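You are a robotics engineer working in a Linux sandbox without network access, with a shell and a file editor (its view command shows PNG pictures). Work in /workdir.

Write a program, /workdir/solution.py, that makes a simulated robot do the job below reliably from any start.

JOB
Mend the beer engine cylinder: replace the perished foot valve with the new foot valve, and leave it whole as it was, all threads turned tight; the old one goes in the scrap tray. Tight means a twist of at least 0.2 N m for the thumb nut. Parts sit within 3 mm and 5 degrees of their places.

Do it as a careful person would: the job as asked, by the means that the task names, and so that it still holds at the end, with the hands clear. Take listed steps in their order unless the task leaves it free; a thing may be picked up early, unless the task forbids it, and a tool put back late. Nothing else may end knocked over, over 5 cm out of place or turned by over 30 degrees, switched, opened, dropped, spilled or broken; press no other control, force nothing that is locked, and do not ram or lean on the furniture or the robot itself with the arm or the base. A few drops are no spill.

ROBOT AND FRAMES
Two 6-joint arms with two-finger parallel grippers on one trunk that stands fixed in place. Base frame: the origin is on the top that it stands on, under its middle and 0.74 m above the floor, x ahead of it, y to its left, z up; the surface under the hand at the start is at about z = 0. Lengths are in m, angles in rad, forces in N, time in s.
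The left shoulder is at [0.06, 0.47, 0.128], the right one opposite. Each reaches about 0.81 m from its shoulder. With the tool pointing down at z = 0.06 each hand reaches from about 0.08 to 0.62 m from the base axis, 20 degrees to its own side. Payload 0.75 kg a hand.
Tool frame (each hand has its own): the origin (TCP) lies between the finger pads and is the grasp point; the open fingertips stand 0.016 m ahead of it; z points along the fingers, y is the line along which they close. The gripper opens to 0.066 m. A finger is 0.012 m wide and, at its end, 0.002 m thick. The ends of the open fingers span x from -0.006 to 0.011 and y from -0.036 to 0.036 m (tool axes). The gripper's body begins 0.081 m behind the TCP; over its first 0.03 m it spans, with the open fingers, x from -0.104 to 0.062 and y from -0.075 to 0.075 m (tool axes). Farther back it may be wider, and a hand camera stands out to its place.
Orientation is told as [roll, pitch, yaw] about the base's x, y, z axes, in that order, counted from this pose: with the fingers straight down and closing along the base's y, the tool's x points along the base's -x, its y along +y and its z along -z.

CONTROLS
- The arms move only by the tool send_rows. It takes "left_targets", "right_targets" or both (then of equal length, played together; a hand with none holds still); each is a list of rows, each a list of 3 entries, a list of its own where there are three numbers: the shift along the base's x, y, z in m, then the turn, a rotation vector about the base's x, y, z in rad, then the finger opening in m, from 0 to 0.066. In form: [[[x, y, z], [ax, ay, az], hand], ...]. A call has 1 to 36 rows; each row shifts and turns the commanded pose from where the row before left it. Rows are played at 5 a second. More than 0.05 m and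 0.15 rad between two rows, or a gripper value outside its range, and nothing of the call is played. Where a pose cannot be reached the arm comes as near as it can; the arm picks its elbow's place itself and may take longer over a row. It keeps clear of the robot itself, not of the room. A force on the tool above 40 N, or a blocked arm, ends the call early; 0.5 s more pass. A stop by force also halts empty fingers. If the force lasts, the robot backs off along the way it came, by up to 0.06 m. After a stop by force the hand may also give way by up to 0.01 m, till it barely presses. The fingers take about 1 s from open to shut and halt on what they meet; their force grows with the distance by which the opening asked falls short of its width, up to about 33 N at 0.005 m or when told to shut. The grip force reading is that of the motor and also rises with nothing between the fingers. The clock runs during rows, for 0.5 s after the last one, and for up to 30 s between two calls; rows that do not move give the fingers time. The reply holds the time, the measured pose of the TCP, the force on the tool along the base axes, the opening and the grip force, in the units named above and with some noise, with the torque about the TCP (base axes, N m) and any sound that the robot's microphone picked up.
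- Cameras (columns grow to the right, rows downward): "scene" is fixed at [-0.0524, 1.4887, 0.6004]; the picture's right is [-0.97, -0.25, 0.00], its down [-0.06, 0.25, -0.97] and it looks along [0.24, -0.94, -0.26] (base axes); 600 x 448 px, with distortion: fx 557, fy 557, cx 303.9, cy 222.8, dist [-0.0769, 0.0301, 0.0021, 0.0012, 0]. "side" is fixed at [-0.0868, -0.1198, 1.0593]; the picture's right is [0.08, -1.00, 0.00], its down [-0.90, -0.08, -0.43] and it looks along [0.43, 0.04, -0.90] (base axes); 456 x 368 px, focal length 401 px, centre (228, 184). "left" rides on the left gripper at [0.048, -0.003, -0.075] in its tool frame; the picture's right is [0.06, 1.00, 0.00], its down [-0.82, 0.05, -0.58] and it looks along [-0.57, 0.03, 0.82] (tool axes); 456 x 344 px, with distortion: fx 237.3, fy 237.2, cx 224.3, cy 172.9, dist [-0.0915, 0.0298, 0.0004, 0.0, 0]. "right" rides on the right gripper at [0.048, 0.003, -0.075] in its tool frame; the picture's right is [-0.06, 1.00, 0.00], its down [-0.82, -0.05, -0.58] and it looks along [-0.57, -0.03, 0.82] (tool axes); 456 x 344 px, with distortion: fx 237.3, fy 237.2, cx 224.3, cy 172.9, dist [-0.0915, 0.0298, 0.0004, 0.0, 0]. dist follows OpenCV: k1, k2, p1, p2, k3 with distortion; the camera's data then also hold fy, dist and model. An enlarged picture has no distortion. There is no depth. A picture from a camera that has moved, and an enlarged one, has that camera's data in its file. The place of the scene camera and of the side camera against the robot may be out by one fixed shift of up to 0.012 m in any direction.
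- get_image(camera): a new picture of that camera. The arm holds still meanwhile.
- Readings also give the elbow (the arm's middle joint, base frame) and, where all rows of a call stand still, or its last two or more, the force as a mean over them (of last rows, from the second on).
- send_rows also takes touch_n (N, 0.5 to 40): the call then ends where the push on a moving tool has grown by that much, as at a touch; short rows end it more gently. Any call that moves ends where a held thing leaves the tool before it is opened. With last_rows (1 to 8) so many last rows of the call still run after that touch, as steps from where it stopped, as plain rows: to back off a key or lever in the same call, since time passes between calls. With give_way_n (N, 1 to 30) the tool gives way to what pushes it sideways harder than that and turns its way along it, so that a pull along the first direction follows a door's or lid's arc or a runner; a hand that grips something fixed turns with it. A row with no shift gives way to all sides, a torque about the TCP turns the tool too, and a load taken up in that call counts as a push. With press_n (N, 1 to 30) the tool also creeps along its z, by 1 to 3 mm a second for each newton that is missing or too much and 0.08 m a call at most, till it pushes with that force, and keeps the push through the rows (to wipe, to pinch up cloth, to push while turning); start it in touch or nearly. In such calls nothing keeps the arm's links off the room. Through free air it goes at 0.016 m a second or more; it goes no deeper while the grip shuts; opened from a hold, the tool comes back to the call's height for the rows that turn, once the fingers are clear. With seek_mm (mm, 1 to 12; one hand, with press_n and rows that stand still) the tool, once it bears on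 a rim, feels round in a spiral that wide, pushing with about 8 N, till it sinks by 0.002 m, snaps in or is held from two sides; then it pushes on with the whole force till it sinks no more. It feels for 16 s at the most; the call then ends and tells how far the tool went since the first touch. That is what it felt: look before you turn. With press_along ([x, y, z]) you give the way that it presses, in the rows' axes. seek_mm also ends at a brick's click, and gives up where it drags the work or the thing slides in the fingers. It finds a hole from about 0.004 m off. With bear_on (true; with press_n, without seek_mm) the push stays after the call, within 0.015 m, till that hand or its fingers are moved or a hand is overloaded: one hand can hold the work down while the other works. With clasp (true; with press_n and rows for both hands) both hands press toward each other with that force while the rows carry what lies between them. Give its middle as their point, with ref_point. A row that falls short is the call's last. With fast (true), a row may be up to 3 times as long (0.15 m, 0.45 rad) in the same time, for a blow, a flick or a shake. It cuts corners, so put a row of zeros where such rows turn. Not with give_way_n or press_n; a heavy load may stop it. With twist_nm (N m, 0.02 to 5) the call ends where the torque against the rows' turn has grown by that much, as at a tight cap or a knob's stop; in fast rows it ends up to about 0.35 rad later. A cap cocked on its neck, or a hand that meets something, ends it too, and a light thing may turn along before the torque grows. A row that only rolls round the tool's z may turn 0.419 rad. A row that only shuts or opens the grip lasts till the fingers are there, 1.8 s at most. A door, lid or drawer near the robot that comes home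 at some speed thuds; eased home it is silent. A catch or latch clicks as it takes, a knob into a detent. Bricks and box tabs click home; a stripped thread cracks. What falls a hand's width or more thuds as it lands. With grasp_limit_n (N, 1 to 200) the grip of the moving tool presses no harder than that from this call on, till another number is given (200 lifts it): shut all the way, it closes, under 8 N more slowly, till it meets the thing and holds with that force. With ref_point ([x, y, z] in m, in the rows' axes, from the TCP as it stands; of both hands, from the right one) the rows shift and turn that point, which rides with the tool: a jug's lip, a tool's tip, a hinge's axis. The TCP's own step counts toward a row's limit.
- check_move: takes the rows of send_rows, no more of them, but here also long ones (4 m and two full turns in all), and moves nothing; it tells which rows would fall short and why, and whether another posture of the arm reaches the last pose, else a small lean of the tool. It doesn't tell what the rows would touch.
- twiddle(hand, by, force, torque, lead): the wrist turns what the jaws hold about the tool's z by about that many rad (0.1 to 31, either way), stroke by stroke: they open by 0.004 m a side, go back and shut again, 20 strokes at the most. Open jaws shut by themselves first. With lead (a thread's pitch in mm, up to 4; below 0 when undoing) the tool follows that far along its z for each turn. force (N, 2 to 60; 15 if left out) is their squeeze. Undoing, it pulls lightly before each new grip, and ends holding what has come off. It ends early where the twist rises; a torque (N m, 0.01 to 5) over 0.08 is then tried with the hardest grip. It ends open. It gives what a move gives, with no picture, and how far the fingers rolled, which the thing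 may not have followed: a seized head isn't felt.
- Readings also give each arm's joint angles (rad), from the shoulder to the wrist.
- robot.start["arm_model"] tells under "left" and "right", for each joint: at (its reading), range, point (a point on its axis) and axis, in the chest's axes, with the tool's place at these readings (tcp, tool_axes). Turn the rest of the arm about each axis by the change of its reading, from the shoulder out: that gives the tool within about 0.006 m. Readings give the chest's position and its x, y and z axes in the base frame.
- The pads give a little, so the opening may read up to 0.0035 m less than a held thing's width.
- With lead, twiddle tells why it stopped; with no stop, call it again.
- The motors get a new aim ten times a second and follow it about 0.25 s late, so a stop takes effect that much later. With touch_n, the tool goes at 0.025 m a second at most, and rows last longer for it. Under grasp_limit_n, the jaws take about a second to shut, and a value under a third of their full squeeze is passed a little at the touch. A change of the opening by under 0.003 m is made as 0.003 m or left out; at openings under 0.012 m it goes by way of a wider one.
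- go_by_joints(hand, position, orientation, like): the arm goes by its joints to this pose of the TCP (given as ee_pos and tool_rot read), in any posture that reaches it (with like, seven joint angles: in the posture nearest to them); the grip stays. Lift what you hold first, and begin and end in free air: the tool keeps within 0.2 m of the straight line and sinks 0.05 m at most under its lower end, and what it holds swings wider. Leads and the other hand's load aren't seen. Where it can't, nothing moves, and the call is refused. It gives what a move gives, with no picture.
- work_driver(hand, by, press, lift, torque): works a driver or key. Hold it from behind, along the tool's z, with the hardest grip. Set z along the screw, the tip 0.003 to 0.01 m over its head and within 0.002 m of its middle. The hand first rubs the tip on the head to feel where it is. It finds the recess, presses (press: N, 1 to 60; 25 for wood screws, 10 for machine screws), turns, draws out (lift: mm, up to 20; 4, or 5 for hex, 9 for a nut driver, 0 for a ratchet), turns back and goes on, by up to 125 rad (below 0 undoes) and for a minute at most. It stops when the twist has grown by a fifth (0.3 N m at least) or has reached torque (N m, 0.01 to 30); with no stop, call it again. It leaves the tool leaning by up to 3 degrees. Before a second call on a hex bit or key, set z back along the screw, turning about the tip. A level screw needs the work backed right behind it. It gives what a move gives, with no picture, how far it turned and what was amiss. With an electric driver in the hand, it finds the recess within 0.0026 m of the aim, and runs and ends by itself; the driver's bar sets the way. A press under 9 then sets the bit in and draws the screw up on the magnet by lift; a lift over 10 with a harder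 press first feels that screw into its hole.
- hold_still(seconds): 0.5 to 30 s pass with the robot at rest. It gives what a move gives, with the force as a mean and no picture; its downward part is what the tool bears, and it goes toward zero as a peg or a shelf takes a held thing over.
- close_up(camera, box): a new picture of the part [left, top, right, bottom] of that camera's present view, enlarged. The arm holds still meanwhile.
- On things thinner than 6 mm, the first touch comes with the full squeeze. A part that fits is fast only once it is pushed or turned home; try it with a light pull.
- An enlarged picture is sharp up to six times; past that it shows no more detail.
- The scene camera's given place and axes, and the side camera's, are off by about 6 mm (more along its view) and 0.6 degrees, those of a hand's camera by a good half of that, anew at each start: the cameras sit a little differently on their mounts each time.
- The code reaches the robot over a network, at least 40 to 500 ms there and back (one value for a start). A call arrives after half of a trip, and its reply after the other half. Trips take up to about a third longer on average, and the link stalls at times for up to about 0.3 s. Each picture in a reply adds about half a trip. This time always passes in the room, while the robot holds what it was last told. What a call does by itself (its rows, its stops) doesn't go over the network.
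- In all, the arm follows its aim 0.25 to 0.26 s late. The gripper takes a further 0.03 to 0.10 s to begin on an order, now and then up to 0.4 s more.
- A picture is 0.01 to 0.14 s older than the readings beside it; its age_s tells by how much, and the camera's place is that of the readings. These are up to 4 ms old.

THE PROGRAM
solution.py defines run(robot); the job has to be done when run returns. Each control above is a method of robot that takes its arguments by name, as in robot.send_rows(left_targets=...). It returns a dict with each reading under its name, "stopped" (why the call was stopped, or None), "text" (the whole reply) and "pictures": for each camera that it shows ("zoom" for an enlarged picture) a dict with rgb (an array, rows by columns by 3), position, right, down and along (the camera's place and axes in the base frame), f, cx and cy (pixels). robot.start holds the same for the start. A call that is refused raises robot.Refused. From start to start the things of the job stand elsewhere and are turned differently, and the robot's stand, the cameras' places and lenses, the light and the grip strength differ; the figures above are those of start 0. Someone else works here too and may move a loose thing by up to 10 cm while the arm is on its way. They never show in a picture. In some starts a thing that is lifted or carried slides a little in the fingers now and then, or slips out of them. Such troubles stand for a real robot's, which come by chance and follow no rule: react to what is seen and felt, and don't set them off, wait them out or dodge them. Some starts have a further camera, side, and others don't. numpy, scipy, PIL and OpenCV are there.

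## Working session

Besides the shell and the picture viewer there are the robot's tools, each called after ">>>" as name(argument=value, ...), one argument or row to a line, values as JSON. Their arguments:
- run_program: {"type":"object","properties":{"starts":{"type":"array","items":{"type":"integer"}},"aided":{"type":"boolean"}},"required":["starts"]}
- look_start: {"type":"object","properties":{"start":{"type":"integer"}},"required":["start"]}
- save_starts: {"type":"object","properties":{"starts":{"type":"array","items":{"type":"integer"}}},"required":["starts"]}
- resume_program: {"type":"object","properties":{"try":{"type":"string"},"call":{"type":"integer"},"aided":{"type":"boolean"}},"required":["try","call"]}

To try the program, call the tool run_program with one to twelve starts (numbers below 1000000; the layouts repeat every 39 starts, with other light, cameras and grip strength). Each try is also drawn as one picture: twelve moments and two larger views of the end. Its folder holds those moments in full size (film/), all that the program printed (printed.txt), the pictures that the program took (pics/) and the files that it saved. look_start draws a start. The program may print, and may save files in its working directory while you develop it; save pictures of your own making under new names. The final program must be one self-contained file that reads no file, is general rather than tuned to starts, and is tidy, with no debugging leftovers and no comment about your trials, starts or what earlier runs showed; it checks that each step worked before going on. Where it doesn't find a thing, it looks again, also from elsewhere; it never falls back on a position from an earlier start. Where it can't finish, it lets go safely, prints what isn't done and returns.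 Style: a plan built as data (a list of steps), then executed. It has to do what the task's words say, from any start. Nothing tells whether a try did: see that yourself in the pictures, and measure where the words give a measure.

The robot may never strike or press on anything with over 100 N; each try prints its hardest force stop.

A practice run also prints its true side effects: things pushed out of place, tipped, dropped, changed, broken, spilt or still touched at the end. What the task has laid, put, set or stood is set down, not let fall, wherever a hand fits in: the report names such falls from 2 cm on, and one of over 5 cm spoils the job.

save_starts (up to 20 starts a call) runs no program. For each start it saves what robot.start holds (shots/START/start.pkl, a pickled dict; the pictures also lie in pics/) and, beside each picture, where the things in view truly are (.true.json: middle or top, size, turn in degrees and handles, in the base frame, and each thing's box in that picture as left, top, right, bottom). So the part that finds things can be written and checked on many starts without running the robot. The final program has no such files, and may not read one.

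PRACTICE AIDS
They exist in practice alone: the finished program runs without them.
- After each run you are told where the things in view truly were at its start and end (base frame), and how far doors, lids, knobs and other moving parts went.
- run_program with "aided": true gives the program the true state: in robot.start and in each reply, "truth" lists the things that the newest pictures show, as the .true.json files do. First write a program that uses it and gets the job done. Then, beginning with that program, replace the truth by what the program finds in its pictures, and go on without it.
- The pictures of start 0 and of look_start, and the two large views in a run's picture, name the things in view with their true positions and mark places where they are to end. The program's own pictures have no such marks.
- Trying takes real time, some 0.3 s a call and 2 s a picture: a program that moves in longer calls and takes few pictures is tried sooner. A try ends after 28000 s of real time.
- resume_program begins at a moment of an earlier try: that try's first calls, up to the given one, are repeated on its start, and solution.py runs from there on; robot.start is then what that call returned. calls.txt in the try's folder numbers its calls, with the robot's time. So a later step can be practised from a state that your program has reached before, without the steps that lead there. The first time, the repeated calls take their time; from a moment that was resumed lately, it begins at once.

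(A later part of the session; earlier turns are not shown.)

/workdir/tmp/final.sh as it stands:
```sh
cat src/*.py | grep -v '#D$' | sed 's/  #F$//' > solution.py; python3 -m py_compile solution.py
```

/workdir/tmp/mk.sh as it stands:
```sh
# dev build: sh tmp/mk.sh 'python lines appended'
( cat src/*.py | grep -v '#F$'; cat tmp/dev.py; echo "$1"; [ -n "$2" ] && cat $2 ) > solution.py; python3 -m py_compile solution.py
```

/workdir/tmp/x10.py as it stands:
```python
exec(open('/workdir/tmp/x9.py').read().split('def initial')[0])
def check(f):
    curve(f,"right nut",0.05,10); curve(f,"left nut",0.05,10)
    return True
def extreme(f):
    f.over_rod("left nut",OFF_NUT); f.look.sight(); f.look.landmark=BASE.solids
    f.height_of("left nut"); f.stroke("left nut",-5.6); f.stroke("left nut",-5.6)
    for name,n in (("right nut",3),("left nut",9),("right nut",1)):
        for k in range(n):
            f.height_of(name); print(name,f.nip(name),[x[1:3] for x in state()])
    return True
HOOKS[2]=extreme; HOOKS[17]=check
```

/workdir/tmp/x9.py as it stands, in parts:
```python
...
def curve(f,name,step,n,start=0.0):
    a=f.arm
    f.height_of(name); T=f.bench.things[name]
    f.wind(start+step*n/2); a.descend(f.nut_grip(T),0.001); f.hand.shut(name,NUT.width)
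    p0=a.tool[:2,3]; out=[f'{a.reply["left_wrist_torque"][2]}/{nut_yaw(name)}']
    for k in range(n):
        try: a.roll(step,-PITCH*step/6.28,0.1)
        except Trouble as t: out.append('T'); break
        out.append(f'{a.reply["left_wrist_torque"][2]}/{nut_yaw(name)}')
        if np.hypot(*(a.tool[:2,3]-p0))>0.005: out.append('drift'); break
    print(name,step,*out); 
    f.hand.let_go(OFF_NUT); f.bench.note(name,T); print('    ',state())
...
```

>>> resume_program(
  try="073_start459",
  call=637,
  aided=true,
)

```text
start 459: the program crashed; ended at 1075 s after 246 calls; force stops 0; side effects: cylinder nut is still touched; picture: runs/082_start459/film.png
truly, at the start (base frame, m): foot valve middle [0.311, 0.119, 0.017], turned -21.0 degrees; valve cage middle [0.204, 0.173, 0.047], turned -84.0 degrees; steel barrel middle [0.204, 0.173, 0.097], turned -84.0 degrees; piston middle [0.204, 0.173, 0.136], turned -84.0 degrees; top cover middle [0.204, 0.173, 0.165], turned -84.0 degrees; thumb nut middle [0.2, 0.223, 0.172], turned -84.0 degrees; thumb nut middle [0.209, 0.124, 0.172], turned -84.0 degrees; scrap tray top [0.251, -0.043, 0.004], turned -122.0 degrees; tasting glass middle [0.33, -0.623, 0.035], turned 96.0 degrees; tasting glass middle [0.243, -0.632, 0.035], turned 96.0 degrees; tasting glass middle [0.418, -0.615, 0.035], turned 96.0 degrees; leaflet middle [0.524, 0.171, 0.133], turned -84.0 degrees; valve spindle middle [0.318, -0.218, 0.043], turned 96.0 degrees; red miniature middle [0.425, -0.699, 0.053], turned -84.0 degrees; coil spring middle [0.26, -0.223, 0.037], turned 96.0 degrees; leaflet middle [0.572, -0.313, 0.133], turned -84.0 degrees
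truly, at the end (base frame, m): foot valve middle [0.204, 0.174, 0.035], turned -20.0 degrees; valve cage middle [0.204, 0.174, 0.047], turned -85.0 degrees; steel barrel middle [0.204, 0.174, 0.097], turned -84.0 degrees; piston middle [0.204, 0.174, 0.136], turned -85.0 degrees; top cover middle [0.204, 0.174, 0.165], turned -85.0 degrees; thumb nut middle [0.2, 0.223, 0.172], turned -42.0 degrees; thumb nut middle [0.209, 0.124, 0.172], turned 131.0 degrees; perished foot valve middle [0.25, -0.045, 0.021], turned -104.0 degrees; scrap tray top [0.251, -0.043, 0.004], turned -122.0 degrees; scrap tray middle [0.251, -0.043, 0.013], turned -122.0 degrees; leaflet middle [0.524, 0.171, 0.133], turned -84.0 degrees; sealing ring middle [0.254, -0.165, 0.033], turned 96.0 degrees; tasting glass middle [0.33, -0.623, 0.035], turned 96.0 degrees; measure badge middle [0.312, -0.162, 0.022], turned -84.0 degrees; tasting glass middle [0.243, -0.632, 0.035], turned 96.0 degrees; tasting glass middle [0.418, -0.615, 0.035], turned 96.0 degrees
Traceback (most recent call last):
  File "solution.py", line 2237, in run
    if dev_step(fitter, number, purpose): return  #D
       ~~~~~~~~^^^^^^^^^^^^^^^^^^^^^^^^^
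  File "solution.py", line 2316, in dev_step
    if number in HOOKS: return HOOKS[number](f)
                               ~~~~~~~~~~~~~^^^
  File "solution.py", line 2322, in check
    curve(f,"right nut",0.05,10); curve(f,"left nut",0.05,10)
    ~~~~~^^^^^^^^^^^^^^^^^^^^^^^
  File "<string>", line 15, in curve
TypeError: Arm.roll() takes from 2 to 3 positional arguments but 4 were given
```

```bash
cd /workdir && grep -E "nip|SOUND" runs/082_start459/log.txt | cut -c1-170
```

```text
   nip right nut 0.07 0.07 0.1 0.04 0.08 0.08 0.06 0.07 0.09 0.08 0.09 0.05 0.09 0.05 0.04 0.08 0.06 0.03 0.06 0.1 drift 0.6 F [-0.4, 2.1, 1.5]
   nip left nut 0.05 0.11 0.07 0.06 0.08 0.08 0.09 0.09 0.08 0.07 0.06 0.11 0.08 0.07 0.09 0.05 0.1 0.07 0.06 0.06 drift 0.5 F [1.8, -1.9, -6.1]
   nip right nut 0.05 0.08 0.08 0.07 0.09 0.08 0.03 0.09 0.07 0.05 0.09 0.06 0.08 0.08 0.1 0.08 0.07 0.09 0.07 0.08 drift 1.9 F [1.7, -2.8, -0.3]
   nip left nut 0.08 0.06 0.06 0.1 0.09 0.09 0.06 0.05 0.08 0.06 0.07 0.07 0.07 0.06 0.07 0.07 0.06 0.13 0.15 0.19 drift 1.0 F [-0.9, 0.7, -0.5]
   nip right nut 0.08 0.07 0.11 0.09 0.1 0.11 0.07 0.07 0.16 0.09 0.11 0.13 0.12 0.12 0.11 0.11 0.15 0.14 0.16 0.15 drift 1.3 F [1.1, -1.1, 2.0]
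   nip left nut 0.25 0.11 0.27 0.45 drift 1.6 F [-1.3, 0.1, 0.1]
   nip right nut 0.17 0.21 0.15 0.19 0.2 0.22 0.22 0.26 0.26 0.28 0.31 0.35 0.41 0.43 drift 0.7 F [-1.0, 0.5, 0.5]
   nip left nut 0.44 drift 0.3 F [1.7, -3.8, 0.4]
   nip right nut -0.01 0.38 0.27 0.47 drift 0.6 F [-0.9, -3.1, 0.5]
```

```bash
cd /workdir && uptime && ps aux --sort=-%cpu | head -5 | cut -c1-150; for d in runs/073_start46[01] runs/074* runs/075* runs/07[6-9]* runs/08*; do echo "$d first $(find $d -type f -printf '%TH:%TM\n' | sort | sed -n '1p') last $(find $d -type f -printf '%TH:%TM\n' | sort | sed -n '$p') calls $(wc -l < $d/calls.txt)"; done; python3 -c "
import time,numpy as np
t=time.time(); s=0
for i in range(10**7): s+=i
print(time.time()-t)"
```

```text
 01:00:42 up 1 day,  4:16,  0 users,  load average: 0.06, 0.01, 0.00
USER       PID %CPU %MEM    VSZ   RSS TTY      STAT START   TIME COMMAND
root         1  0.5  0.3  67772 15084 ?        S<Ll Jan03   9:25 /process_api --firecracker-init --addr 0.0.0.0:2024 --max-ws-buffer-size 32768 --bloc
root     18296  0.2  0.0      0     0 ?        I    Jan04   0:16 [kdamond.0]
root        43  0.0  0.0      0     0 ?        SN   Jan03   0:23 [khugepaged]
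runs/073_start460 first 00:00 last 20:03 calls 762
runs/073_start461 first 00:00 last 20:07 calls 899
runs/074_start455 first 00:00 last 20:45 calls 1179
runs/075_start462 first 00:00 last 21:21 calls 797
runs/075_start463 first 00:00 last 21:21 calls 811
runs/075_start464 first 00:00 last 21:24 calls 750
runs/075_start465 first 00:00 last 21:25 calls 789
runs/075_start466 first 00:00 last 21:29 calls 825
runs/075_start467 first 00:00 last 21:21 calls 784
runs/075_start468 first 00:00 last 21:29 calls 936
runs/075_start469 first 00:00 last 21:24 calls 851
runs/075_start470 first 00:00 last 21:23 calls 813
runs/075_start471 first 00:00 last 21:23 calls 862
runs/075_start472 first 00:00 last 21:22 calls 756
runs/075_start473 first 00:00 last 21:28 calls 934
runs/076_start472 first 00:00 last 22:07 calls 791
runs/076_start473 first 00:00 last 22:17 calls 1015
runs/077_start455 first 00:00 last 23:21 calls 1331
runs/078_start455 first 00:00 last 23:26 calls 50
runs/079_start455 first 00:00 last 23:46 calls 283
runs/080_start455 first 00:00 last 23:59 calls 325
runs/081_start455 first 00:00 last 00:23 calls 1072
runs/082_start459 first 00:00 last 00:58 calls 883
0.6314942836761475
```

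```bash
cd /workdir && sh tmp/final.sh && diff old/final_075.py solution.py; awk 'length>125' solution.py | wc -l
```

```text
1035c1035
<     def roll(self, angle, rise=0.0, rate=0.41, **options):
---
>     def roll(self, angle, rise=0.0, **options):
1037c1037
<         n = max(int(np.ceil(abs(angle) / rate)), 1)
---
>         n = max(int(np.ceil(abs(angle) / 0.41)), 1)
1648a1649
> LEAD = PITCH / (2 * np.pi)
1650c1651
< TIGHT = 0.3
---
> TIGHT, FIRM = 0.3, 0.42
1671c1672
<         self.short_strokes = cycle((3.0, 3.4, 2.6))
---
>         self.windings = cycle((1.5, 1.7, 1.3))
1997a1999,2006
>     def shut_on_nut(self, name, winding):
>         """Grip a nut on its rod, with the wrist wound to this angle; returns the nut's pose."""
>         T = self.bench.things[name]
>         self.wind(winding)
>         self.arm.descend(self.nut_grip(T), 0.001)
>         self.hand.shut(name, NUT.width)
>         return T
> 
2021,2024c2030
<             self.wind(-SWING)
<             T = bench.things[name]
<             arm.descend(self.nut_grip(T), 0.001)
<             hand.shut(name, NUT.width)
---
>             T = self.shut_on_nut(name, -SWING)
2029c2035
<             bench.note(name, raised(T, min(PITCH * SWING / np.pi, FREE_NUT - T[2, 3])))
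---
>             bench.note(name, raised(T, min(LEAD * 2 * SWING, FREE_NUT - T[2, 3])))
2048c2054
<     def stroke(self, name, angle, rate=0.41):
---
>     def stroke(self, name, angle):
2050,2054c2056,2057
<         arm, T = self.arm, self.bench.things[name]
<         self.wind(angle / 2)
<         arm.descend(self.nut_grip(T), 0.001)
<         self.hand.shut(name, NUT.width)
<         tight = arm.roll(angle, -PITCH * angle / (2 * np.pi), rate, twist_nm=TIGHT if angle > 0 else 4 * TIGHT)
---
>         arm, T = self.arm, self.shut_on_nut(name, angle / 2)
>         tight = arm.roll(angle, -LEAD * angle, twist_nm=TIGHT if angle > 0 else 4 * TIGHT)
2057c2060
<         self.bench.note(name, raised(T, -PITCH * (angle / 2 - arm.q[5]) / (2 * np.pi)))
---
>         self.bench.note(name, raised(T, LEAD * (arm.q[5] - angle / 2)))
2059a2063,2079
>     def nip(self, name):
>         """Turn a nut on by small steps, till it is firm or the pads walk off it; returns the greatest twist felt.
> 
>         The wrist starts at changing angles, so that the pads don't always meet the knurl in the same way.
>         """
>         winding = next(self.windings)
>         arm, T = self.arm, self.shut_on_nut(name, winding)
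>         start, twists = arm.tool, []
>         for _ in range(20):
>             arm.roll(0.15, -LEAD * 0.15)
>             twists.append(arm.reply["left_wrist_torque"][2])
>             if twists[-1] > FIRM or np.hypot(*(arm.tool - start)[:2, 3]) > 0.004:
>                 break
>         self.hand.let_go(OFF_NUT)
>         self.bench.note(name, raised(T, LEAD * (arm.q[5] - winding)))
>         return max(twists)
> 
2074c2094
<                 angle = 2 * np.pi * (height - (0.0009 if height > 0.0025 else 0.0004)) / PITCH
---
>                 angle = (height - (0.0009 if height > 0.0025 else 0.0004)) / LEAD
2082,2085c2102
<         """Turn the nuts by turns, a little at a time to keep the cover level, till each stops a new stroke early.
< 
<         The strokes differ in length, so that the pads don't always meet a nut's knurl in the same way.
<         """
---
>         """Turn the nuts by turns, a little at a time to keep the cover level, till each has been tight twice running."""
2093,2094c2110,2111
<                 in_a_row = in_a_row + 1 if self.stroke(name, next(self.short_strokes), 0.1) and self.arm.q[5] > 0 else 0
<             if in_a_row > len(nuts):
---
>                 in_a_row = in_a_row + 1 if self.nip(name) > TIGHT else 0
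>             if in_a_row == 2 * len(nuts):
0
```

>>> run_program(
  starts=[474,475,476,477,478,479,480,481,482,483,484,485],
)

```text
start 474: the program ran to its end; ended at 1111 s after 939 calls; force stops 0; side effects: none; picture: runs/083_start474/film.png
truly, at the start (base frame, m): foot valve middle [0.463, 0.183, 0.017], turned 37.0 degrees; valve cage middle [0.301, 0.167, 0.047], turned -97.0 degrees; steel barrel middle [0.301, 0.167, 0.097], turned -97.0 degrees; piston middle [0.301, 0.167, 0.136], turned -97.0 degrees; top cover middle [0.301, 0.167, 0.165], turned -97.0 degrees; thumb nut middle [0.307, 0.217, 0.172], turned -97.0 degrees; thumb nut middle [0.295, 0.118, 0.172], turned -97.0 degrees; scrap tray top [0.31, -0.036, 0.004], turned -127.0 degrees; leaflet middle [0.557, -0.387, 0.133], turned -97.0 degrees; tasting glass middle [0.342, -0.648, 0.035], turned 83.0 degrees; tasting glass middle [0.254, -0.638, 0.035], turned 83.0 degrees; valve spindle middle [0.329, -0.239, 0.043], turned 83.0 degrees; coil spring middle [0.271, -0.232, 0.037], turned 83.0 degrees; tasting glass middle [0.167, -0.627, 0.035], turned 83.0 degrees; measure badge middle [0.335, -0.183, 0.022], turned -97.0 degrees; sealing ring middle [0.278, -0.174, 0.033], turned 83.0 degrees
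truly, at the end (base frame, m): foot valve middle [0.302, 0.168, 0.035], turned 6.0 degrees; valve cage middle [0.3, 0.167, 0.047], turned -99.0 degrees; steel barrel middle [0.301, 0.168, 0.097], turned -97.0 degrees; piston middle [0.301, 0.168, 0.136], turned -96.0 degrees; top cover middle [0.301, 0.168, 0.165], turned -97.0 degrees; thumb nut middle [0.307, 0.217, 0.172], turned 36.0 degrees; thumb nut middle [0.295, 0.118, 0.172], turned 79.0 degrees; perished foot valve middle [0.31, -0.037, 0.021], turned -97.0 degrees; scrap tray top [0.31, -0.036, 0.004], turned -127.0 degrees; leaflet middle [0.557, -0.387, 0.133], turned -97.0 degrees; tasting glass middle [0.342, -0.648, 0.035], turned 83.0 degrees; tasting glass middle [0.254, -0.638, 0.035], turned 83.0 degrees; valve spindle middle [0.329, -0.239, 0.043], turned 83.0 degrees; coil spring middle [0.271, -0.232, 0.037], turned 83.0 degrees; tasting glass middle [0.167, -0.627, 0.035], turned 83.0 degrees; measure badge middle [0.335, -0.183, 0.022], turned -97.0 degrees
The cylinder is whole again with its new valve, and the old one is in the scrap tray.

start 475: the program ran to its end; ended at 1096 s after 891 calls; force stops 0; side effects: none; picture: runs/083_start475/film.png
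truly, at the start (base frame, m): foot valve middle [0.122, 0.229, 0.017], turned 5.0 degrees; valve cage middle [0.297, 0.19, 0.047], turned -85.0 degrees; steel barrel middle [0.297, 0.19, 0.097], turned -85.0 degrees; piston middle [0.297, 0.19, 0.136], turned -85.0 degrees; top cover middle [0.297, 0.19, 0.165], turned -85.0 degrees; thumb nut middle [0.292, 0.24, 0.172], turned -85.0 degrees; thumb nut middle [0.301, 0.14, 0.172], turned -85.0 degrees; scrap tray top [0.428, 0.021, 0.004], turned 143.0 degrees; tasting glass middle [0.329, -0.615, 0.035], turned 95.0 degrees; tasting glass middle [0.416, -0.607, 0.035], turned 95.0 degrees; leaflet middle [0.601, 0.266, 0.133], turned -88.0 degrees; tasting glass middle [0.504, -0.599, 0.035], turned 95.0 degrees; coil spring middle [0.349, -0.207, 0.037], turned 95.0 degrees; valve spindle middle [0.407, -0.201, 0.043], turned 95.0 degrees; red miniature middle [0.511, -0.684, 0.053], turned -85.0 degrees; sealing ring middle [0.344, -0.149, 0.033], turned 95.0 degrees
truly, at the end (base frame, m): foot valve middle [0.296, 0.191, 0.035], turned 5.0 degrees; steel barrel middle [0.297, 0.192, 0.097], turned -118.0 degrees; piston middle [0.297, 0.191, 0.136], turned -85.0 degrees; top cover middle [0.296, 0.191, 0.165], turned -85.0 degrees; thumb nut middle [0.292, 0.24, 0.172], turned 83.0 degrees; thumb nut middle [0.301, 0.14, 0.172], turned 9.0 degrees; perished foot valve middle [0.415, 0.044, 0.018], turned -167.0 degrees; scrap tray top [0.428, 0.02, 0.004], turned 143.0 degrees; tasting glass middle [0.329, -0.615, 0.035], turned 95.0 degrees; tasting glass middle [0.416, -0.607, 0.035], turned 95.0 degrees; tasting glass middle [0.504, -0.599, 0.035], turned 95.0 degrees; coil spring middle [0.349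, -0.207, 0.037], turned 95.0 degrees; valve spindle middle [0.407, -0.201, 0.043], turned 95.0 degrees; red miniature middle [0.511, -0.684, 0.053], turned -85.0 degrees; leaflet middle [0.601, 0.266, 0.133], turned -88.0 degrees; sealing ring middle [0.344, -0.149, 0.033], turned 95.0 degrees
Trouble while trying to put back the barrel: the arm was stopped (stopped in row 1 (left hand): the held thing left the tool; the commanded pose is now the measured one)
Trouble while trying to run the left nut down: the fingers did not get the left nut
The cylinder is whole again with its new valve, and the old one is in the scrap tray.

start 476: the program ran to its end; ended at 1179 s after 883 calls; force stops 0; side effects: none; picture: runs/083_start476/film.png
truly, at the start (base frame, m): foot valve middle [0.355, 0.034, 0.017], turned 20.0 degrees; steel barrel middle [0.264, 0.191, 0.097], turned -87.0 degrees; piston middle [0.264, 0.191, 0.136], turned -87.0 degrees; top cover middle [0.264, 0.191, 0.165], turned -87.0 degrees; thumb nut middle [0.261, 0.241, 0.172], turned -87.0 degrees; thumb nut middle [0.266, 0.141, 0.172], turned -87.0 degrees; scrap tray top [0.379, 0.253, 0.004], turned 154.0 degrees; tasting glass middle [0.35, -0.611, 0.035], turned 93.0 degrees; tasting glass middle [0.262, -0.615, 0.035], turned 93.0 degrees; scrap tray middle [0.379, 0.253, 0.013], turned 154.0 degrees; tasting glass middle [0.438, -0.607, 0.035], turned 93.0 degrees; red miniature middle [0.441, -0.691, 0.053], turned -87.0 degrees; coil spring middle [0.3, -0.208, 0.037], turned 93.0 degrees; valve spindle middle [0.358, -0.205, 0.043], turned 93.0 degrees; leaflet middle [0.57, 0.202, 0.133], turned -86.0 degrees; leaflet middle [0.607, -0.313, 0.133],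 turned -87.0 degrees
truly, at the end (base frame, m): foot valve middle [0.264, 0.19, 0.035], turned -7.0 degrees; valve cage middle [0.264, 0.191, 0.047], turned -87.0 degrees; steel barrel middle [0.263, 0.191, 0.097], turned -87.0 degrees; piston middle [0.263, 0.191, 0.136], turned -83.0 degrees; top cover middle [0.263, 0.191, 0.165], turned -87.0 degrees; thumb nut middle [0.261, 0.241, 0.172], turned 147.0 degrees; thumb nut middle [0.266, 0.141, 0.172], turned 26.0 degrees; perished foot valve middle [0.38, 0.254, 0.021], turned -128.0 degrees; scrap tray top [0.378, 0.254, 0.004], turned 154.0 degrees; tasting glass middle [0.35, -0.611, 0.035], turned 93.0 degrees; tasting glass middle [0.262, -0.615, 0.035], turned 93.0 degrees; scrap tray middle [0.378, 0.254, 0.013], turned 154.0 degrees; tasting glass middle [0.438, -0.607, 0.035], turned 93.0 degrees; red miniature middle [0.441, -0.691, 0.053], turned -87.0 degrees; coil spring middle [0.3, -0.208, 0.037], turned 93.0 degrees; valve spindle middle [0.358, -0.205, 0.043], turned 93.0 degrees
The cylinder is whole again with its new valve, and the old one is in the scrap tray.

start 477: the program ran to its end; ended at 924 s after 775 calls; force stops 0; side effects: none; picture: runs/083_start477/film.png
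truly, at the start (base frame, m): foot valve middle [0.293, 0.328, 0.017], turned -32.0 degrees; valve cage middle [0.265, 0.183, 0.047], turned -92.0 degrees; steel barrel middle [0.265, 0.183, 0.097], turned -92.0 degrees; piston middle [0.265, 0.183, 0.136], turned -92.0 degrees; top cover middle [0.265, 0.183, 0.165], turned -92.0 degrees; thumb nut middle [0.267, 0.233, 0.172], turned -92.0 degrees; thumb nut middle [0.264, 0.133, 0.172], turned -92.0 degrees; scrap tray top [0.348, 0.036, 0.004], turned -67.0 degrees; tasting glass middle [0.286, -0.624, 0.035], turned 88.0 degrees; tasting glass middle [0.374, -0.627, 0.035], turned 88.0 degrees; tasting glass middle [0.198, -0.621, 0.035], turned 88.0 degrees; red miniature middle [0.37, -0.711, 0.053], turned -92.0 degrees; leaflet middle [0.566, -0.348, 0.133], turned -92.0 degrees; valve spindle middle [0.327, -0.22, 0.043], turned 88.0 degrees; leaflet middle [0.56, 0.279, 0.133], turned -100.0 degrees; coil spring middle [0.269, -0.218, 0.037], turned 88.0 degrees
truly, at the end (base frame, m): foot valve middle [0.266, 0.183, 0.035], turned -31.0 degrees; valve cage middle [0.266, 0.184, 0.047], turned -92.0 degrees; steel barrel middle [0.266, 0.184, 0.097], turned -92.0 degrees; piston middle [0.265, 0.184, 0.136], turned -92.0 degrees; top cover middle [0.266, 0.183, 0.165], turned -92.0 degrees; thumb nut middle [0.267, 0.233, 0.172], turned -73.0 degrees; thumb nut middle [0.264, 0.133, 0.172], turned 3.0 degrees; perished foot valve middle [0.349, 0.009, 0.018], turned 22.0 degrees; scrap tray top [0.348, 0.04, 0.004], turned -67.0 degrees; tasting glass middle [0.286, -0.624, 0.035], turned 88.0 degrees; tasting glass middle [0.374, -0.627, 0.035], turned 88.0 degrees; tasting glass middle [0.198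, -0.621, 0.035], turned 88.0 degrees; red miniature middle [0.37, -0.711, 0.053], turned -92.0 degrees; leaflet middle [0.566, -0.348, 0.133], turned -92.0 degrees; valve spindle middle [0.327, -0.22, 0.043], turned 88.0 degrees; leaflet middle [0.56, 0.279, 0.133], turned -100.0 degrees
The cylinder is whole again with its new valve, and the old one is in the scrap tray.

start 478: the program ran to its end; ended at 1055 s after 889 calls; force stops 0; side effects: none; picture: runs/083_start478/film.png
truly, at the start (base frame, m): foot valve middle [0.373, 0.349, 0.017], turned -88.0 degrees; valve cage middle [0.303, 0.171, 0.047], turned -84.0 degrees; steel barrel middle [0.303, 0.171, 0.097], turned -84.0 degrees; piston middle [0.303, 0.171, 0.136], turned -84.0 degrees; top cover middle [0.303, 0.171, 0.165], turned -84.0 degrees; thumb nut middle [0.298, 0.221, 0.172], turned -84.0 degrees; thumb nut middle [0.309, 0.121, 0.172], turned -84.0 degrees; scrap tray top [0.429, -0.028, 0.004], turned -156.0 degrees; tasting glass middle [0.353, -0.634, 0.035], turned 96.0 degrees; tasting glass middle [0.44, -0.624, 0.035], turned 96.0 degrees; coil spring middle [0.365, -0.225, 0.037], turned 96.0 degrees; tasting glass middle [0.528, -0.614, 0.035], turned 96.0 degrees; valve spindle middle [0.422, -0.218, 0.043], turned 96.0 degrees; sealing ring middle [0.358, -0.167, 0.033], turned 96.0 degrees; measure badge middle [0.416, -0.163, 0.022], turned -84.0 degrees
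truly, at the end (base frame, m): foot valve middle [0.302, 0.171, 0.035], turned -149.0 degrees; steel barrel middle [0.303, 0.171, 0.097], turned -84.0 degrees; piston middle [0.303, 0.171, 0.136], turned -84.0 degrees; top cover middle [0.303, 0.172, 0.165], turned -84.0 degrees; thumb nut middle [0.298, 0.221, 0.172], turned 112.0 degrees; thumb nut middle [0.309, 0.121, 0.172], turned 4.0 degrees; perished foot valve middle [0.405, -0.04, 0.018], turned 148.0 degrees; scrap tray top [0.429, -0.029, 0.004], turned -156.0 degrees; tasting glass middle [0.353, -0.634, 0.035], turned 96.0 degrees; tasting glass middle [0.44, -0.624, 0.035], turned 96.0 degrees; coil spring middle [0.365, -0.225, 0.037], turned 96.0 degrees; tasting glass middle [0.528, -0.614, 0.035], turned 96.0 degrees; valve spindle middle [0.422, -0.218, 0.043], turned 96.0 degrees; sealing ring middle [0.358, -0.167, 0.033], turned 96.0 degrees; measure badge middle [0.416, -0.163, 0.022], turned -84.0 degrees
Trouble while trying to take off the left nut: the arm was stopped (stopped in row 26 (left hand): the held thing left the tool; the commanded pose is now the measured one)
The cylinder is whole again with its new valve, and the old one is in the scrap tray.

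start 479: the program ran to its end; ended at 1233 s after 1013 calls; force stops 0; side effects: none; picture: runs/083_start479/film.png
truly, at the start (base frame, m): foot valve middle [0.481, 0.232, 0.014], turned 168.0 degrees; valve cage middle [0.305, 0.184, 0.047], turned -97.0 degrees; steel barrel middle [0.305, 0.184, 0.097], turned -97.0 degrees; piston middle [0.305, 0.184, 0.136], turned -97.0 degrees; top cover middle [0.305, 0.184, 0.165], turned -97.0 degrees; thumb nut middle [0.31, 0.234, 0.172], turned -97.0 degrees; thumb nut middle [0.299, 0.134, 0.172], turned -97.0 degrees; scrap tray top [0.447, 0.054, 0.004], turned -88.0 degrees; leaflet middle [0.56, -0.37, 0.133], turned -97.0 degrees; tasting glass middle [0.345, -0.631, 0.035], turned 83.0 degrees; red miniature middle [0.334, -0.716, 0.053], turned -97.0 degrees; valve spindle middle [0.332, -0.222, 0.043], turned 83.0 degrees; coil spring middle [0.275, -0.215, 0.037], turned 83.0 degrees; measure badge middle [0.339, -0.166, 0.022], turned -97.0 degrees; sealing ring middle [0.281, -0.158, 0.033], turned 83.0 degrees; leaflet middle [0.633, 0.179, 0.133], turned -97.0 degrees
truly, at the end (base frame, m): foot valve middle [0.304, 0.184, 0.035], turned 26.0 degrees; valve cage middle [0.305, 0.184, 0.047], turned -97.0 degrees; steel barrel middle [0.304, 0.186, 0.097], turned -97.0 degrees; piston middle [0.304, 0.186, 0.136], turned -96.0 degrees; top cover middle [0.304, 0.185, 0.165], turned -97.0 degrees; thumb nut middle [0.31, 0.234, 0.172], turned -62.0 degrees; thumb nut middle [0.299, 0.134, 0.172], turned 84.0 degrees; perished foot valve middle [0.45, 0.054, 0.021], turned -80.0 degrees; scrap tray top [0.447, 0.054, 0.004], turned -88.0 degrees; leaflet middle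 [0.56, -0.37, 0.133], turned -97.0 degrees; tasting glass middle [0.345, -0.631, 0.035], turned 83.0 degrees; red miniature middle [0.334, -0.716, 0.053], turned -97.0 degrees; valve spindle middle [0.332, -0.222, 0.043], turned 83.0 degrees; coil spring middle [0.275, -0.215, 0.037], turned 83.0 degrees; measure badge middle [0.339, -0.166, 0.022], turned -97.0 degrees; sealing ring middle [0.281, -0.158, 0.033], turned 83.0 degrees
The cylinder is whole again with its new valve, and the old one is in the scrap tray.

start 480: the program ran to its end; ended at 1127 s after 879 calls; force stops 0; side effects: none; picture: runs/083_start480/film.png
truly, at the start (base frame, m): foot valve middle [0.198, 0.271, 0.017], turned 145.0 degrees; valve cage middle [0.286, 0.2, 0.047], turned -85.0 degrees; steel barrel middle [0.286, 0.2, 0.097], turned -85.0 degrees; piston middle [0.286, 0.2, 0.136], turned -85.0 degrees; top cover middle [0.286, 0.2, 0.165], turned -85.0 degrees; thumb nut middle [0.282, 0.249, 0.172], turned -85.0 degrees; thumb nut middle [0.291, 0.15, 0.172], turned -85.0 degrees; scrap tray top [0.404, 0.285, 0.004], turned 115.0 degrees; tasting glass middle [0.319, -0.606, 0.035], turned 95.0 degrees; tasting glass middle [0.407, -0.598, 0.035], turned 95.0 degrees; tasting glass middle [0.494, -0.59, 0.035], turned 95.0 degrees; red miniature middle [0.501, -0.675, 0.053], turned -85.0 degrees; coil spring middle [0.339, -0.197, 0.037], turned 95.0 degrees; scrap tray middle [0.404, 0.285, 0.013], turned 115.0 degrees; valve spindle middle [0.397, -0.192, 0.043], turned 95.0 degrees; blue miniature middle [0.507, -0.74, 0.053], turned -85.0 degrees
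truly, at the end (base frame, m): foot valve middle [0.287, 0.2, 0.035], turned 143.0 degrees; valve cage middle [0.287, 0.2, 0.047], turned -84.0 degrees; steel barrel middle [0.287, 0.201, 0.097], turned -84.0 degrees; piston middle [0.286, 0.2, 0.136], turned -85.0 degrees; top cover middle [0.287, 0.2, 0.165], turned -85.0 degrees; thumb nut middle [0.282, 0.249, 0.172], turned -169.0 degrees; thumb nut middle [0.291, 0.15, 0.172], turned 1.0 degrees; perished foot valve middle [0.378, 0.298, 0.018], turned -155.0 degrees; scrap tray top [0.404, 0.285, 0.004], turned 115.0 degrees; tasting glass middle [0.319, -0.606, 0.035], turned 95.0 degrees; scrap tray middle [0.404, 0.285, 0.013], turned 115.0 degrees; tasting glass middle [0.407, -0.598, 0.035], turned 95.0 degrees; tasting glass middle [0.494, -0.59, 0.035], turned 95.0 degrees; red miniature middle [0.501, -0.675, 0.053], turned -85.0 degrees; coil spring middle [0.339, -0.197, 0.037], turned 95.0 degrees; leaflet middle [0.584, 0.235, 0.133], turned -86.0 degrees
The cylinder is whole again with its new valve, and the old one is in the scrap tray.

start 481: the program ran to its end; ended at 1159 s after 1003 calls; force stops 0; side effects: none; picture: runs/083_start481/film.png
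truly, at the start (base frame, m): foot valve middle [0.537, 0.376, 0.017], turned 60.0 degrees; valve cage middle [0.285, 0.168, 0.047], turned -96.0 degrees; steel barrel middle [0.285, 0.168, 0.097], turned -96.0 degrees; piston middle [0.285, 0.168, 0.136], turned -96.0 degrees; top cover middle [0.285, 0.168, 0.165], turned -96.0 degrees; thumb nut middle [0.29, 0.217, 0.172], turned -96.0 degrees; thumb nut middle [0.28, 0.118, 0.172], turned -96.0 degrees; scrap tray top [0.383, -0.016, 0.004], turned -119.0 degrees; leaflet middle [0.551, -0.381, 0.133], turned -96.0 degrees; tasting glass middle [0.341, -0.647, 0.035], turned 84.0 degrees; tasting glass middle [0.253, -0.638, 0.035], turned 84.0 degrees; valve spindle middle [0.32, -0.238, 0.043], turned 84.0 degrees; coil spring middle [0.262, -0.232, 0.037], turned 84.0 degrees; tasting glass middle [0.165, -0.629, 0.035], turned 84.0 degrees; measure badge middle [0.326, -0.182, 0.022], turned -96.0 degrees; sealing ring middle [0.268, -0.174, 0.033], turned 84.0 degrees
truly, at the end (base frame, m): foot valve middle [0.284, 0.168, 0.035], turned -2.0 degrees; valve cage middle [0.285, 0.169, 0.047], turned -96.0 degrees; steel barrel middle [0.285, 0.169, 0.097], turned -96.0 degrees; piston middle [0.284, 0.169, 0.136], turned -96.0 degrees; top cover middle [0.285, 0.168, 0.165], turned -96.0 degrees; thumb nut middle [0.29, 0.217, 0.172], turned -43.0 degrees; thumb nut middle [0.28, 0.118, 0.172], turned 18.0 degrees; perished foot valve middle [0.391, 0.003, 0.021], turned 1.0 degrees; scrap tray top [0.385, -0.018, 0.004], turned -119.0 degrees; leaflet middle [0.551, -0.381, 0.133], turned -96.0 degrees; tasting glass middle [0.341, -0.647, 0.035], turned 84.0 degrees; tasting glass middle [0.253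, -0.638, 0.035], turned 84.0 degrees; valve spindle middle [0.32, -0.238, 0.043], turned 84.0 degrees; coil spring middle [0.262, -0.232, 0.037], turned 84.0 degrees; tasting glass middle [0.165, -0.629, 0.035], turned 84.0 degrees; measure badge middle [0.326, -0.182, 0.022], turned -96.0 degrees
The cylinder is whole again with its new valve, and the old one is in the scrap tray.

start 482: the program ran to its end; ended at 1076 s after 863 calls; force stops 0; side effects: none; picture: runs/083_start482/film.png
truly, at the start (base frame, m): foot valve middle [0.399, 0.034, 0.017], turned -66.0 degrees; steel barrel middle [0.305, 0.166, 0.097], turned -90.0 degrees; piston middle [0.305, 0.166, 0.136], turned -90.0 degrees; top cover middle [0.305, 0.166, 0.165], turned -90.0 degrees; thumb nut middle [0.305, 0.216, 0.172], turned -90.0 degrees; thumb nut middle [0.304, 0.116, 0.172], turned -90.0 degrees; scrap tray top [0.381, -0.061, 0.004], turned -89.0 degrees; tasting glass middle [0.262, -0.638, 0.035], turned 90.0 degrees; tasting glass middle [0.35, -0.639, 0.035], turned 90.0 degrees; tasting glass middle [0.438, -0.639, 0.035], turned 90.0 degrees; coil spring middle [0.32, -0.234, 0.037], turned 90.0 degrees; valve spindle middle [0.378, -0.234, 0.043], turned 90.0 degrees; red miniature middle [0.437, -0.724, 0.053], turned -90.0 degrees; leaflet middle [0.622, -0.354, 0.133], turned -90.0 degrees; sealing ring middle [0.321, -0.176, 0.033], turned 90.0 degrees; leaflet middle [0.613, 0.16, 0.133], turned -90.0 degrees
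truly, at the end (base frame, m): foot valve middle [0.304, 0.167, 0.035], turned -66.0 degrees; valve cage middle [0.304, 0.166, 0.047], turned -90.0 degrees; steel barrel middle [0.304, 0.168, 0.097], turned -90.0 degrees; piston middle [0.305, 0.167, 0.136], turned -91.0 degrees; top cover middle [0.304, 0.167, 0.165], turned -90.0 degrees; thumb nut middle [0.305, 0.216, 0.172], turned 127.0 degrees; thumb nut middle [0.304, 0.116, 0.172], turned 44.0 degrees; perished foot valve middle [0.361, -0.043, 0.018], turned 175.0 degrees; scrap tray top [0.381, -0.06, 0.004], turned -89.0 degrees; tasting glass middle [0.262, -0.638, 0.035], turned 90.0 degrees; tasting glass middle [0.35, -0.639, 0.035], turned 90.0 degrees; tasting glass middle [0.438, -0.639, 0.035], turned 90.0 degrees; coil spring middle [0.32, -0.234, 0.037], turned 90.0 degrees; valve spindle middle [0.378, -0.234, 0.043], turned 90.0 degrees; red miniature middle [0.437, -0.724, 0.053], turned -90.0 degrees; leaflet middle [0.622, -0.354, 0.133], turned -90.0 degrees
The cylinder is whole again with its new valve, and the old one is in the scrap tray.

start 483: the program ran to its end; ended at 1415 s after 964 calls; force stops 0; side effects: none; picture: runs/083_start483/film.png
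truly, at the start (base frame, m): foot valve middle [0.199, 0.282, 0.017], turned 172.0 degrees; valve cage middle [0.262, 0.152, 0.047], turned -89.0 degrees; steel barrel middle [0.262, 0.152, 0.097], turned -89.0 degrees; piston middle [0.262, 0.151, 0.136], turned -89.0 degrees; top cover middle [0.262, 0.152, 0.165], turned -89.0 degrees; thumb nut middle [0.261, 0.201, 0.172], turned -89.0 degrees; thumb nut middle [0.264, 0.102, 0.172], turned -89.0 degrees; scrap tray top [0.378, 0.01, 0.004], turned -56.0 degrees; tasting glass middle [0.33, -0.652, 0.035], turned 91.0 degrees; tasting glass middle [0.242, -0.654, 0.035], turned 91.0 degrees; valve spindle middle [0.347, -0.247, 0.043], turned 91.0 degrees; coil spring middle [0.289, -0.248, 0.037], turned 91.0 degrees; tasting glass middle [0.418, -0.65, 0.035], turned 91.0 degrees; leaflet middle [0.594, -0.36, 0.133], turned -89.0 degrees; leaflet middle [0.577, 0.193, 0.133], turned -85.0 degrees; red miniature middle [0.419, -0.735, 0.053], turned -89.0 degrees
truly, at the end (base frame, m): foot valve middle [0.262, 0.152, 0.035], turned 127.0 degrees; valve cage middle [0.262, 0.153, 0.047], turned -89.0 degrees; steel barrel middle [0.262, 0.153, 0.097], turned -88.0 degrees; piston middle [0.263, 0.152, 0.136], turned -89.0 degrees; top cover middle [0.263, 0.152, 0.165], turned -89.0 degrees; thumb nut middle [0.261, 0.201, 0.172], turned 144.0 degrees; thumb nut middle [0.264, 0.102, 0.172], turned 31.0 degrees; perished foot valve middle [0.378, 0.012, 0.021], turned -88.0 degrees; scrap tray top [0.378, 0.01, 0.004], turned -56.0 degrees; tasting glass middle [0.33, -0.652, 0.035], turned 91.0 degrees; tasting glass middle [0.242, -0.654, 0.035], turned 91.0 degrees; valve spindle middle [0.347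, -0.247, 0.043], turned 91.0 degrees; coil spring middle [0.289, -0.248, 0.037], turned 91.0 degrees; tasting glass middle [0.418, -0.65, 0.035], turned 91.0 degrees; leaflet middle [0.594, -0.36, 0.133], turned -89.0 degrees; red miniature middle [0.419, -0.735, 0.053], turned -89.0 degrees
The cylinder is whole again with its new valve, and the old one is in the scrap tray.

start 484: the program ran to its end; ended at 1081 s after 927 calls; force stops 0; side effects: none; picture: runs/083_start484/film.png
truly, at the start (base frame, m): foot valve middle [0.356, 0.308, 0.017], turned 61.0 degrees; valve cage middle [0.252, 0.194, 0.047], turned -90.0 degrees; steel barrel middle [0.252, 0.194, 0.097], turned -90.0 degrees; piston middle [0.252, 0.194, 0.136], turned -90.0 degrees; top cover middle [0.252, 0.194, 0.165], turned -90.0 degrees; thumb nut middle [0.252, 0.244, 0.172], turned -90.0 degrees; thumb nut middle [0.252, 0.144, 0.172], turned -90.0 degrees; scrap tray top [0.322, -0.056, 0.004], turned -84.0 degrees; tasting glass middle [0.301, -0.611, 0.035], turned 90.0 degrees; tasting glass middle [0.213, -0.611, 0.035], turned 90.0 degrees; tasting glass middle [0.389, -0.611, 0.035], turned 90.0 degrees; red miniature middle [0.388, -0.696, 0.053], turned -90.0 degrees; leaflet middle [0.571, -0.326, 0.133], turned -90.0 degrees; valve spindle middle [0.327, -0.206, 0.043], turned 90.0 degrees; coil spring middle [0.269, -0.206, 0.037], turned 90.0 degrees; blue miniature middle [0.389, -0.762, 0.053], turned -90.0 degrees
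truly, at the end (base frame, m): foot valve middle [0.251, 0.194, 0.035], turned 62.0 degrees; valve cage middle [0.252, 0.194, 0.047], turned -90.0 degrees; steel barrel middle [0.252, 0.194, 0.098], turned -90.0 degrees; piston middle [0.252, 0.194, 0.136], turned -90.0 degrees; top cover middle [0.252, 0.194, 0.165], turned -90.0 degrees; thumb nut middle [0.252, 0.244, 0.172], turned -94.0 degrees; thumb nut middle [0.252, 0.144, 0.172], turned -98.0 degrees; perished foot valve middle [0.321, -0.037, 0.021], turned -96.0 degrees; scrap tray top [0.323, -0.056, 0.004], turned -84.0 degrees; tasting glass middle [0.301, -0.611, 0.035], turned 90.0 degrees; tasting glass middle [0.213, -0.611, 0.035], turned 90.0 degrees; tasting glass middle [0.389, -0.611, 0.035], turned 90.0 degrees; red miniature middle [0.388, -0.696, 0.053], turned -90.0 degrees; leaflet middle [0.571, -0.326, 0.133], turned -90.0 degrees; valve spindle middle [0.327, -0.206, 0.043], turned 90.0 degrees; coil spring middle [0.269, -0.206, 0.037], turned 90.0 degrees
Trouble while trying to run the right nut down: the fingers did not get the right nut
The cylinder is whole again with its new valve, and the old one is in the scrap tray.

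start 485: the program ran to its end; ended at 1415 s after 911 calls; force stops 0; side effects: none; picture: runs/083_start485/film.png
truly, at the start (base frame, m): foot valve middle [0.294, 0.319, 0.017], turned -180.0 degrees; valve cage middle [0.251, 0.19, 0.047], turned -89.0 degrees; steel barrel middle [0.251, 0.19, 0.097], turned -89.0 degrees; piston middle [0.251, 0.19, 0.136], turned -89.0 degrees; top cover middle [0.251, 0.19, 0.165], turned -89.0 degrees; thumb nut middle [0.25, 0.24, 0.172], turned -89.0 degrees; thumb nut middle [0.253, 0.14, 0.172], turned -89.0 degrees; scrap tray top [0.331, 0.038, 0.004], turned 112.0 degrees; tasting glass middle [0.318, -0.614, 0.035], turned 91.0 degrees; tasting glass middle [0.23, -0.616, 0.035], turned 91.0 degrees; tasting glass middle [0.406, -0.612, 0.035], turned 91.0 degrees; red miniature middle [0.407, -0.697, 0.053], turned -89.0 degrees; valve spindle middle [0.336, -0.208, 0.043], turned 91.0 degrees; coil spring middle [0.278, -0.209, 0.037], turned 91.0 degrees; leaflet middle [0.582, -0.322, 0.133], turned -89.0 degrees; blue miniature middle [0.409, -0.763, 0.053], turned -89.0 degrees
truly, at the end (base frame, m): foot valve middle [0.252, 0.191, 0.035], turned 104.0 degrees; valve cage middle [0.251, 0.19, 0.047], turned -89.0 degrees; steel barrel middle [0.252, 0.191, 0.097], turned -88.0 degrees; piston middle [0.251, 0.191, 0.136], turned -89.0 degrees; top cover middle [0.251, 0.191, 0.165], turned -89.0 degrees; thumb nut middle [0.25, 0.24, 0.172], turned 80.0 degrees; thumb nut middle [0.253, 0.14, 0.172], turned -71.0 degrees; perished foot valve middle [0.33, 0.039, 0.021], turned -31.0 degrees; scrap tray top [0.33, 0.039, 0.004], turned 112.0 degrees; tasting glass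 middle [0.318, -0.614, 0.035], turned 91.0 degrees; tasting glass middle [0.23, -0.616, 0.035], turned 91.0 degrees; tasting glass middle [0.406, -0.612, 0.035], turned 91.0 degrees; red miniature middle [0.407, -0.697, 0.053], turned -89.0 degrees; valve spindle middle [0.336, -0.208, 0.043], turned 91.0 degrees; coil spring middle [0.278, -0.209, 0.037], turned 91.0 degrees; leaflet middle [0.582, -0.322, 0.133], turned -89.0 degrees
The cylinder is whole again with its new valve, and the old one is in the scrap tray.
```

```bash
cd /workdir && cp solution.py old/final_083.py && cp -r src old/src_083 && ls runs/083_start475/film | tr '\n' ' ' && sed -i 's|a.roll(step,-PITCH\*step/6.28,0.1)|a.roll(step,-PITCH*step/6.28)|' tmp/x9.py && grep -n "a.roll" tmp/x9.py && sh tmp/mk.sh 'RESUME=("073_start459",16); LAST=18' tmp/x10.py
```

```text
00_0s.png 01_45s.png 02_84s.png 03_128s.png 04_183s.png 05_255s.png 06_390s.png 07_538s.png 08_698s.png 09_816s.png 10_955s.png 11_1096s.png 15:        try: a.roll(step,-PITCH*step/6.28)
```

>>> resume_program(
  try="073_start459",
  call=637,
  aided=true,
)

```text
start 459: the program ran to its end; ended at 1101 s after 273 calls; force stops 0; side effects: none; picture: runs/084_start459/film.png
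truly, at the start (base frame, m): foot valve middle [0.311, 0.119, 0.017], turned -21.0 degrees; valve cage middle [0.204, 0.173, 0.047], turned -84.0 degrees; steel barrel middle [0.204, 0.173, 0.097], turned -84.0 degrees; piston middle [0.204, 0.173, 0.136], turned -84.0 degrees; top cover middle [0.204, 0.173, 0.165], turned -84.0 degrees; thumb nut middle [0.2, 0.223, 0.172], turned -84.0 degrees; thumb nut middle [0.209, 0.124, 0.172], turned -84.0 degrees; scrap tray top [0.251, -0.043, 0.004], turned -122.0 degrees; tasting glass middle [0.33, -0.623, 0.035], turned 96.0 degrees; tasting glass middle [0.243, -0.632, 0.035], turned 96.0 degrees; tasting glass middle [0.418, -0.615, 0.035], turned 96.0 degrees; leaflet middle [0.524, 0.171, 0.133], turned -84.0 degrees; valve spindle middle [0.318, -0.218, 0.043], turned 96.0 degrees; red miniature middle [0.425, -0.699, 0.053], turned -84.0 degrees; coil spring middle [0.26, -0.223, 0.037], turned 96.0 degrees; leaflet middle [0.572, -0.313, 0.133], turned -84.0 degrees
truly, at the end (base frame, m): valve cage middle [0.204, 0.173, 0.047], turned -85.0 degrees; steel barrel middle [0.204, 0.174, 0.097], turned -84.0 degrees; piston middle [0.204, 0.174, 0.136], turned -85.0 degrees; top cover middle [0.204, 0.174, 0.165], turned -85.0 degrees; thumb nut middle [0.2, 0.223, 0.172], turned -48.0 degrees; thumb nut middle [0.209, 0.124, 0.172], turned 123.0 degrees; perished foot valve middle [0.25, -0.045, 0.021], turned -104.0 degrees; scrap tray top [0.251, -0.043, 0.004], turned -122.0 degrees; scrap tray middle [0.251, -0.043, 0.013], turned -122.0 degrees; tasting glass middle [0.33, -0.623, 0.035], turned 96.0 degrees; leaflet middle [0.524, 0.171, 0.133], turned -84.0 degrees; tasting glass middle [0.243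, -0.632, 0.035], turned 96.0 degrees; tasting glass middle [0.418, -0.615, 0.035], turned 96.0 degrees; valve spindle middle [0.318, -0.218, 0.043], turned 96.0 degrees; red miniature middle [0.425, -0.699, 0.053], turned -84.0 degrees; coil spring middle [0.26, -0.223, 0.037], turned 96.0 degrees
right nut 0.05 0.01/141 0.15/141 0.24/141 0.37/140 0.39/139 0.44/137 0.5/134 0.47/131 0.54/128 0.52/126 0.51/123
     [('b nut', -48.0, 0, [0.165, 0.179]), ('cover', -85.0, 0, [0.149, 0.181]), ('b nut', 123.0, 0, [0.165, 0.179])]
left nut 0.05 0.01/-48 0.31/-48 0.26/-48 0.15/-48 0.02/-48 0.06/-48 0.18/-48 0.21/-48 0.37/-48 0.48/-48 0.48/-48
     [('b nut', -48.0, 0, [0.165, 0.179]), ('cover', -85.0, 0, [0.149, 0.181]), ('b nut', 123.0, 0, [0.165, 0.179])]
```

```bash
cd /workdir && cp old/final_083.py solution.py && cmp solution.py runs/083_start474/solution.py && echo restored
```

```text
restored
```

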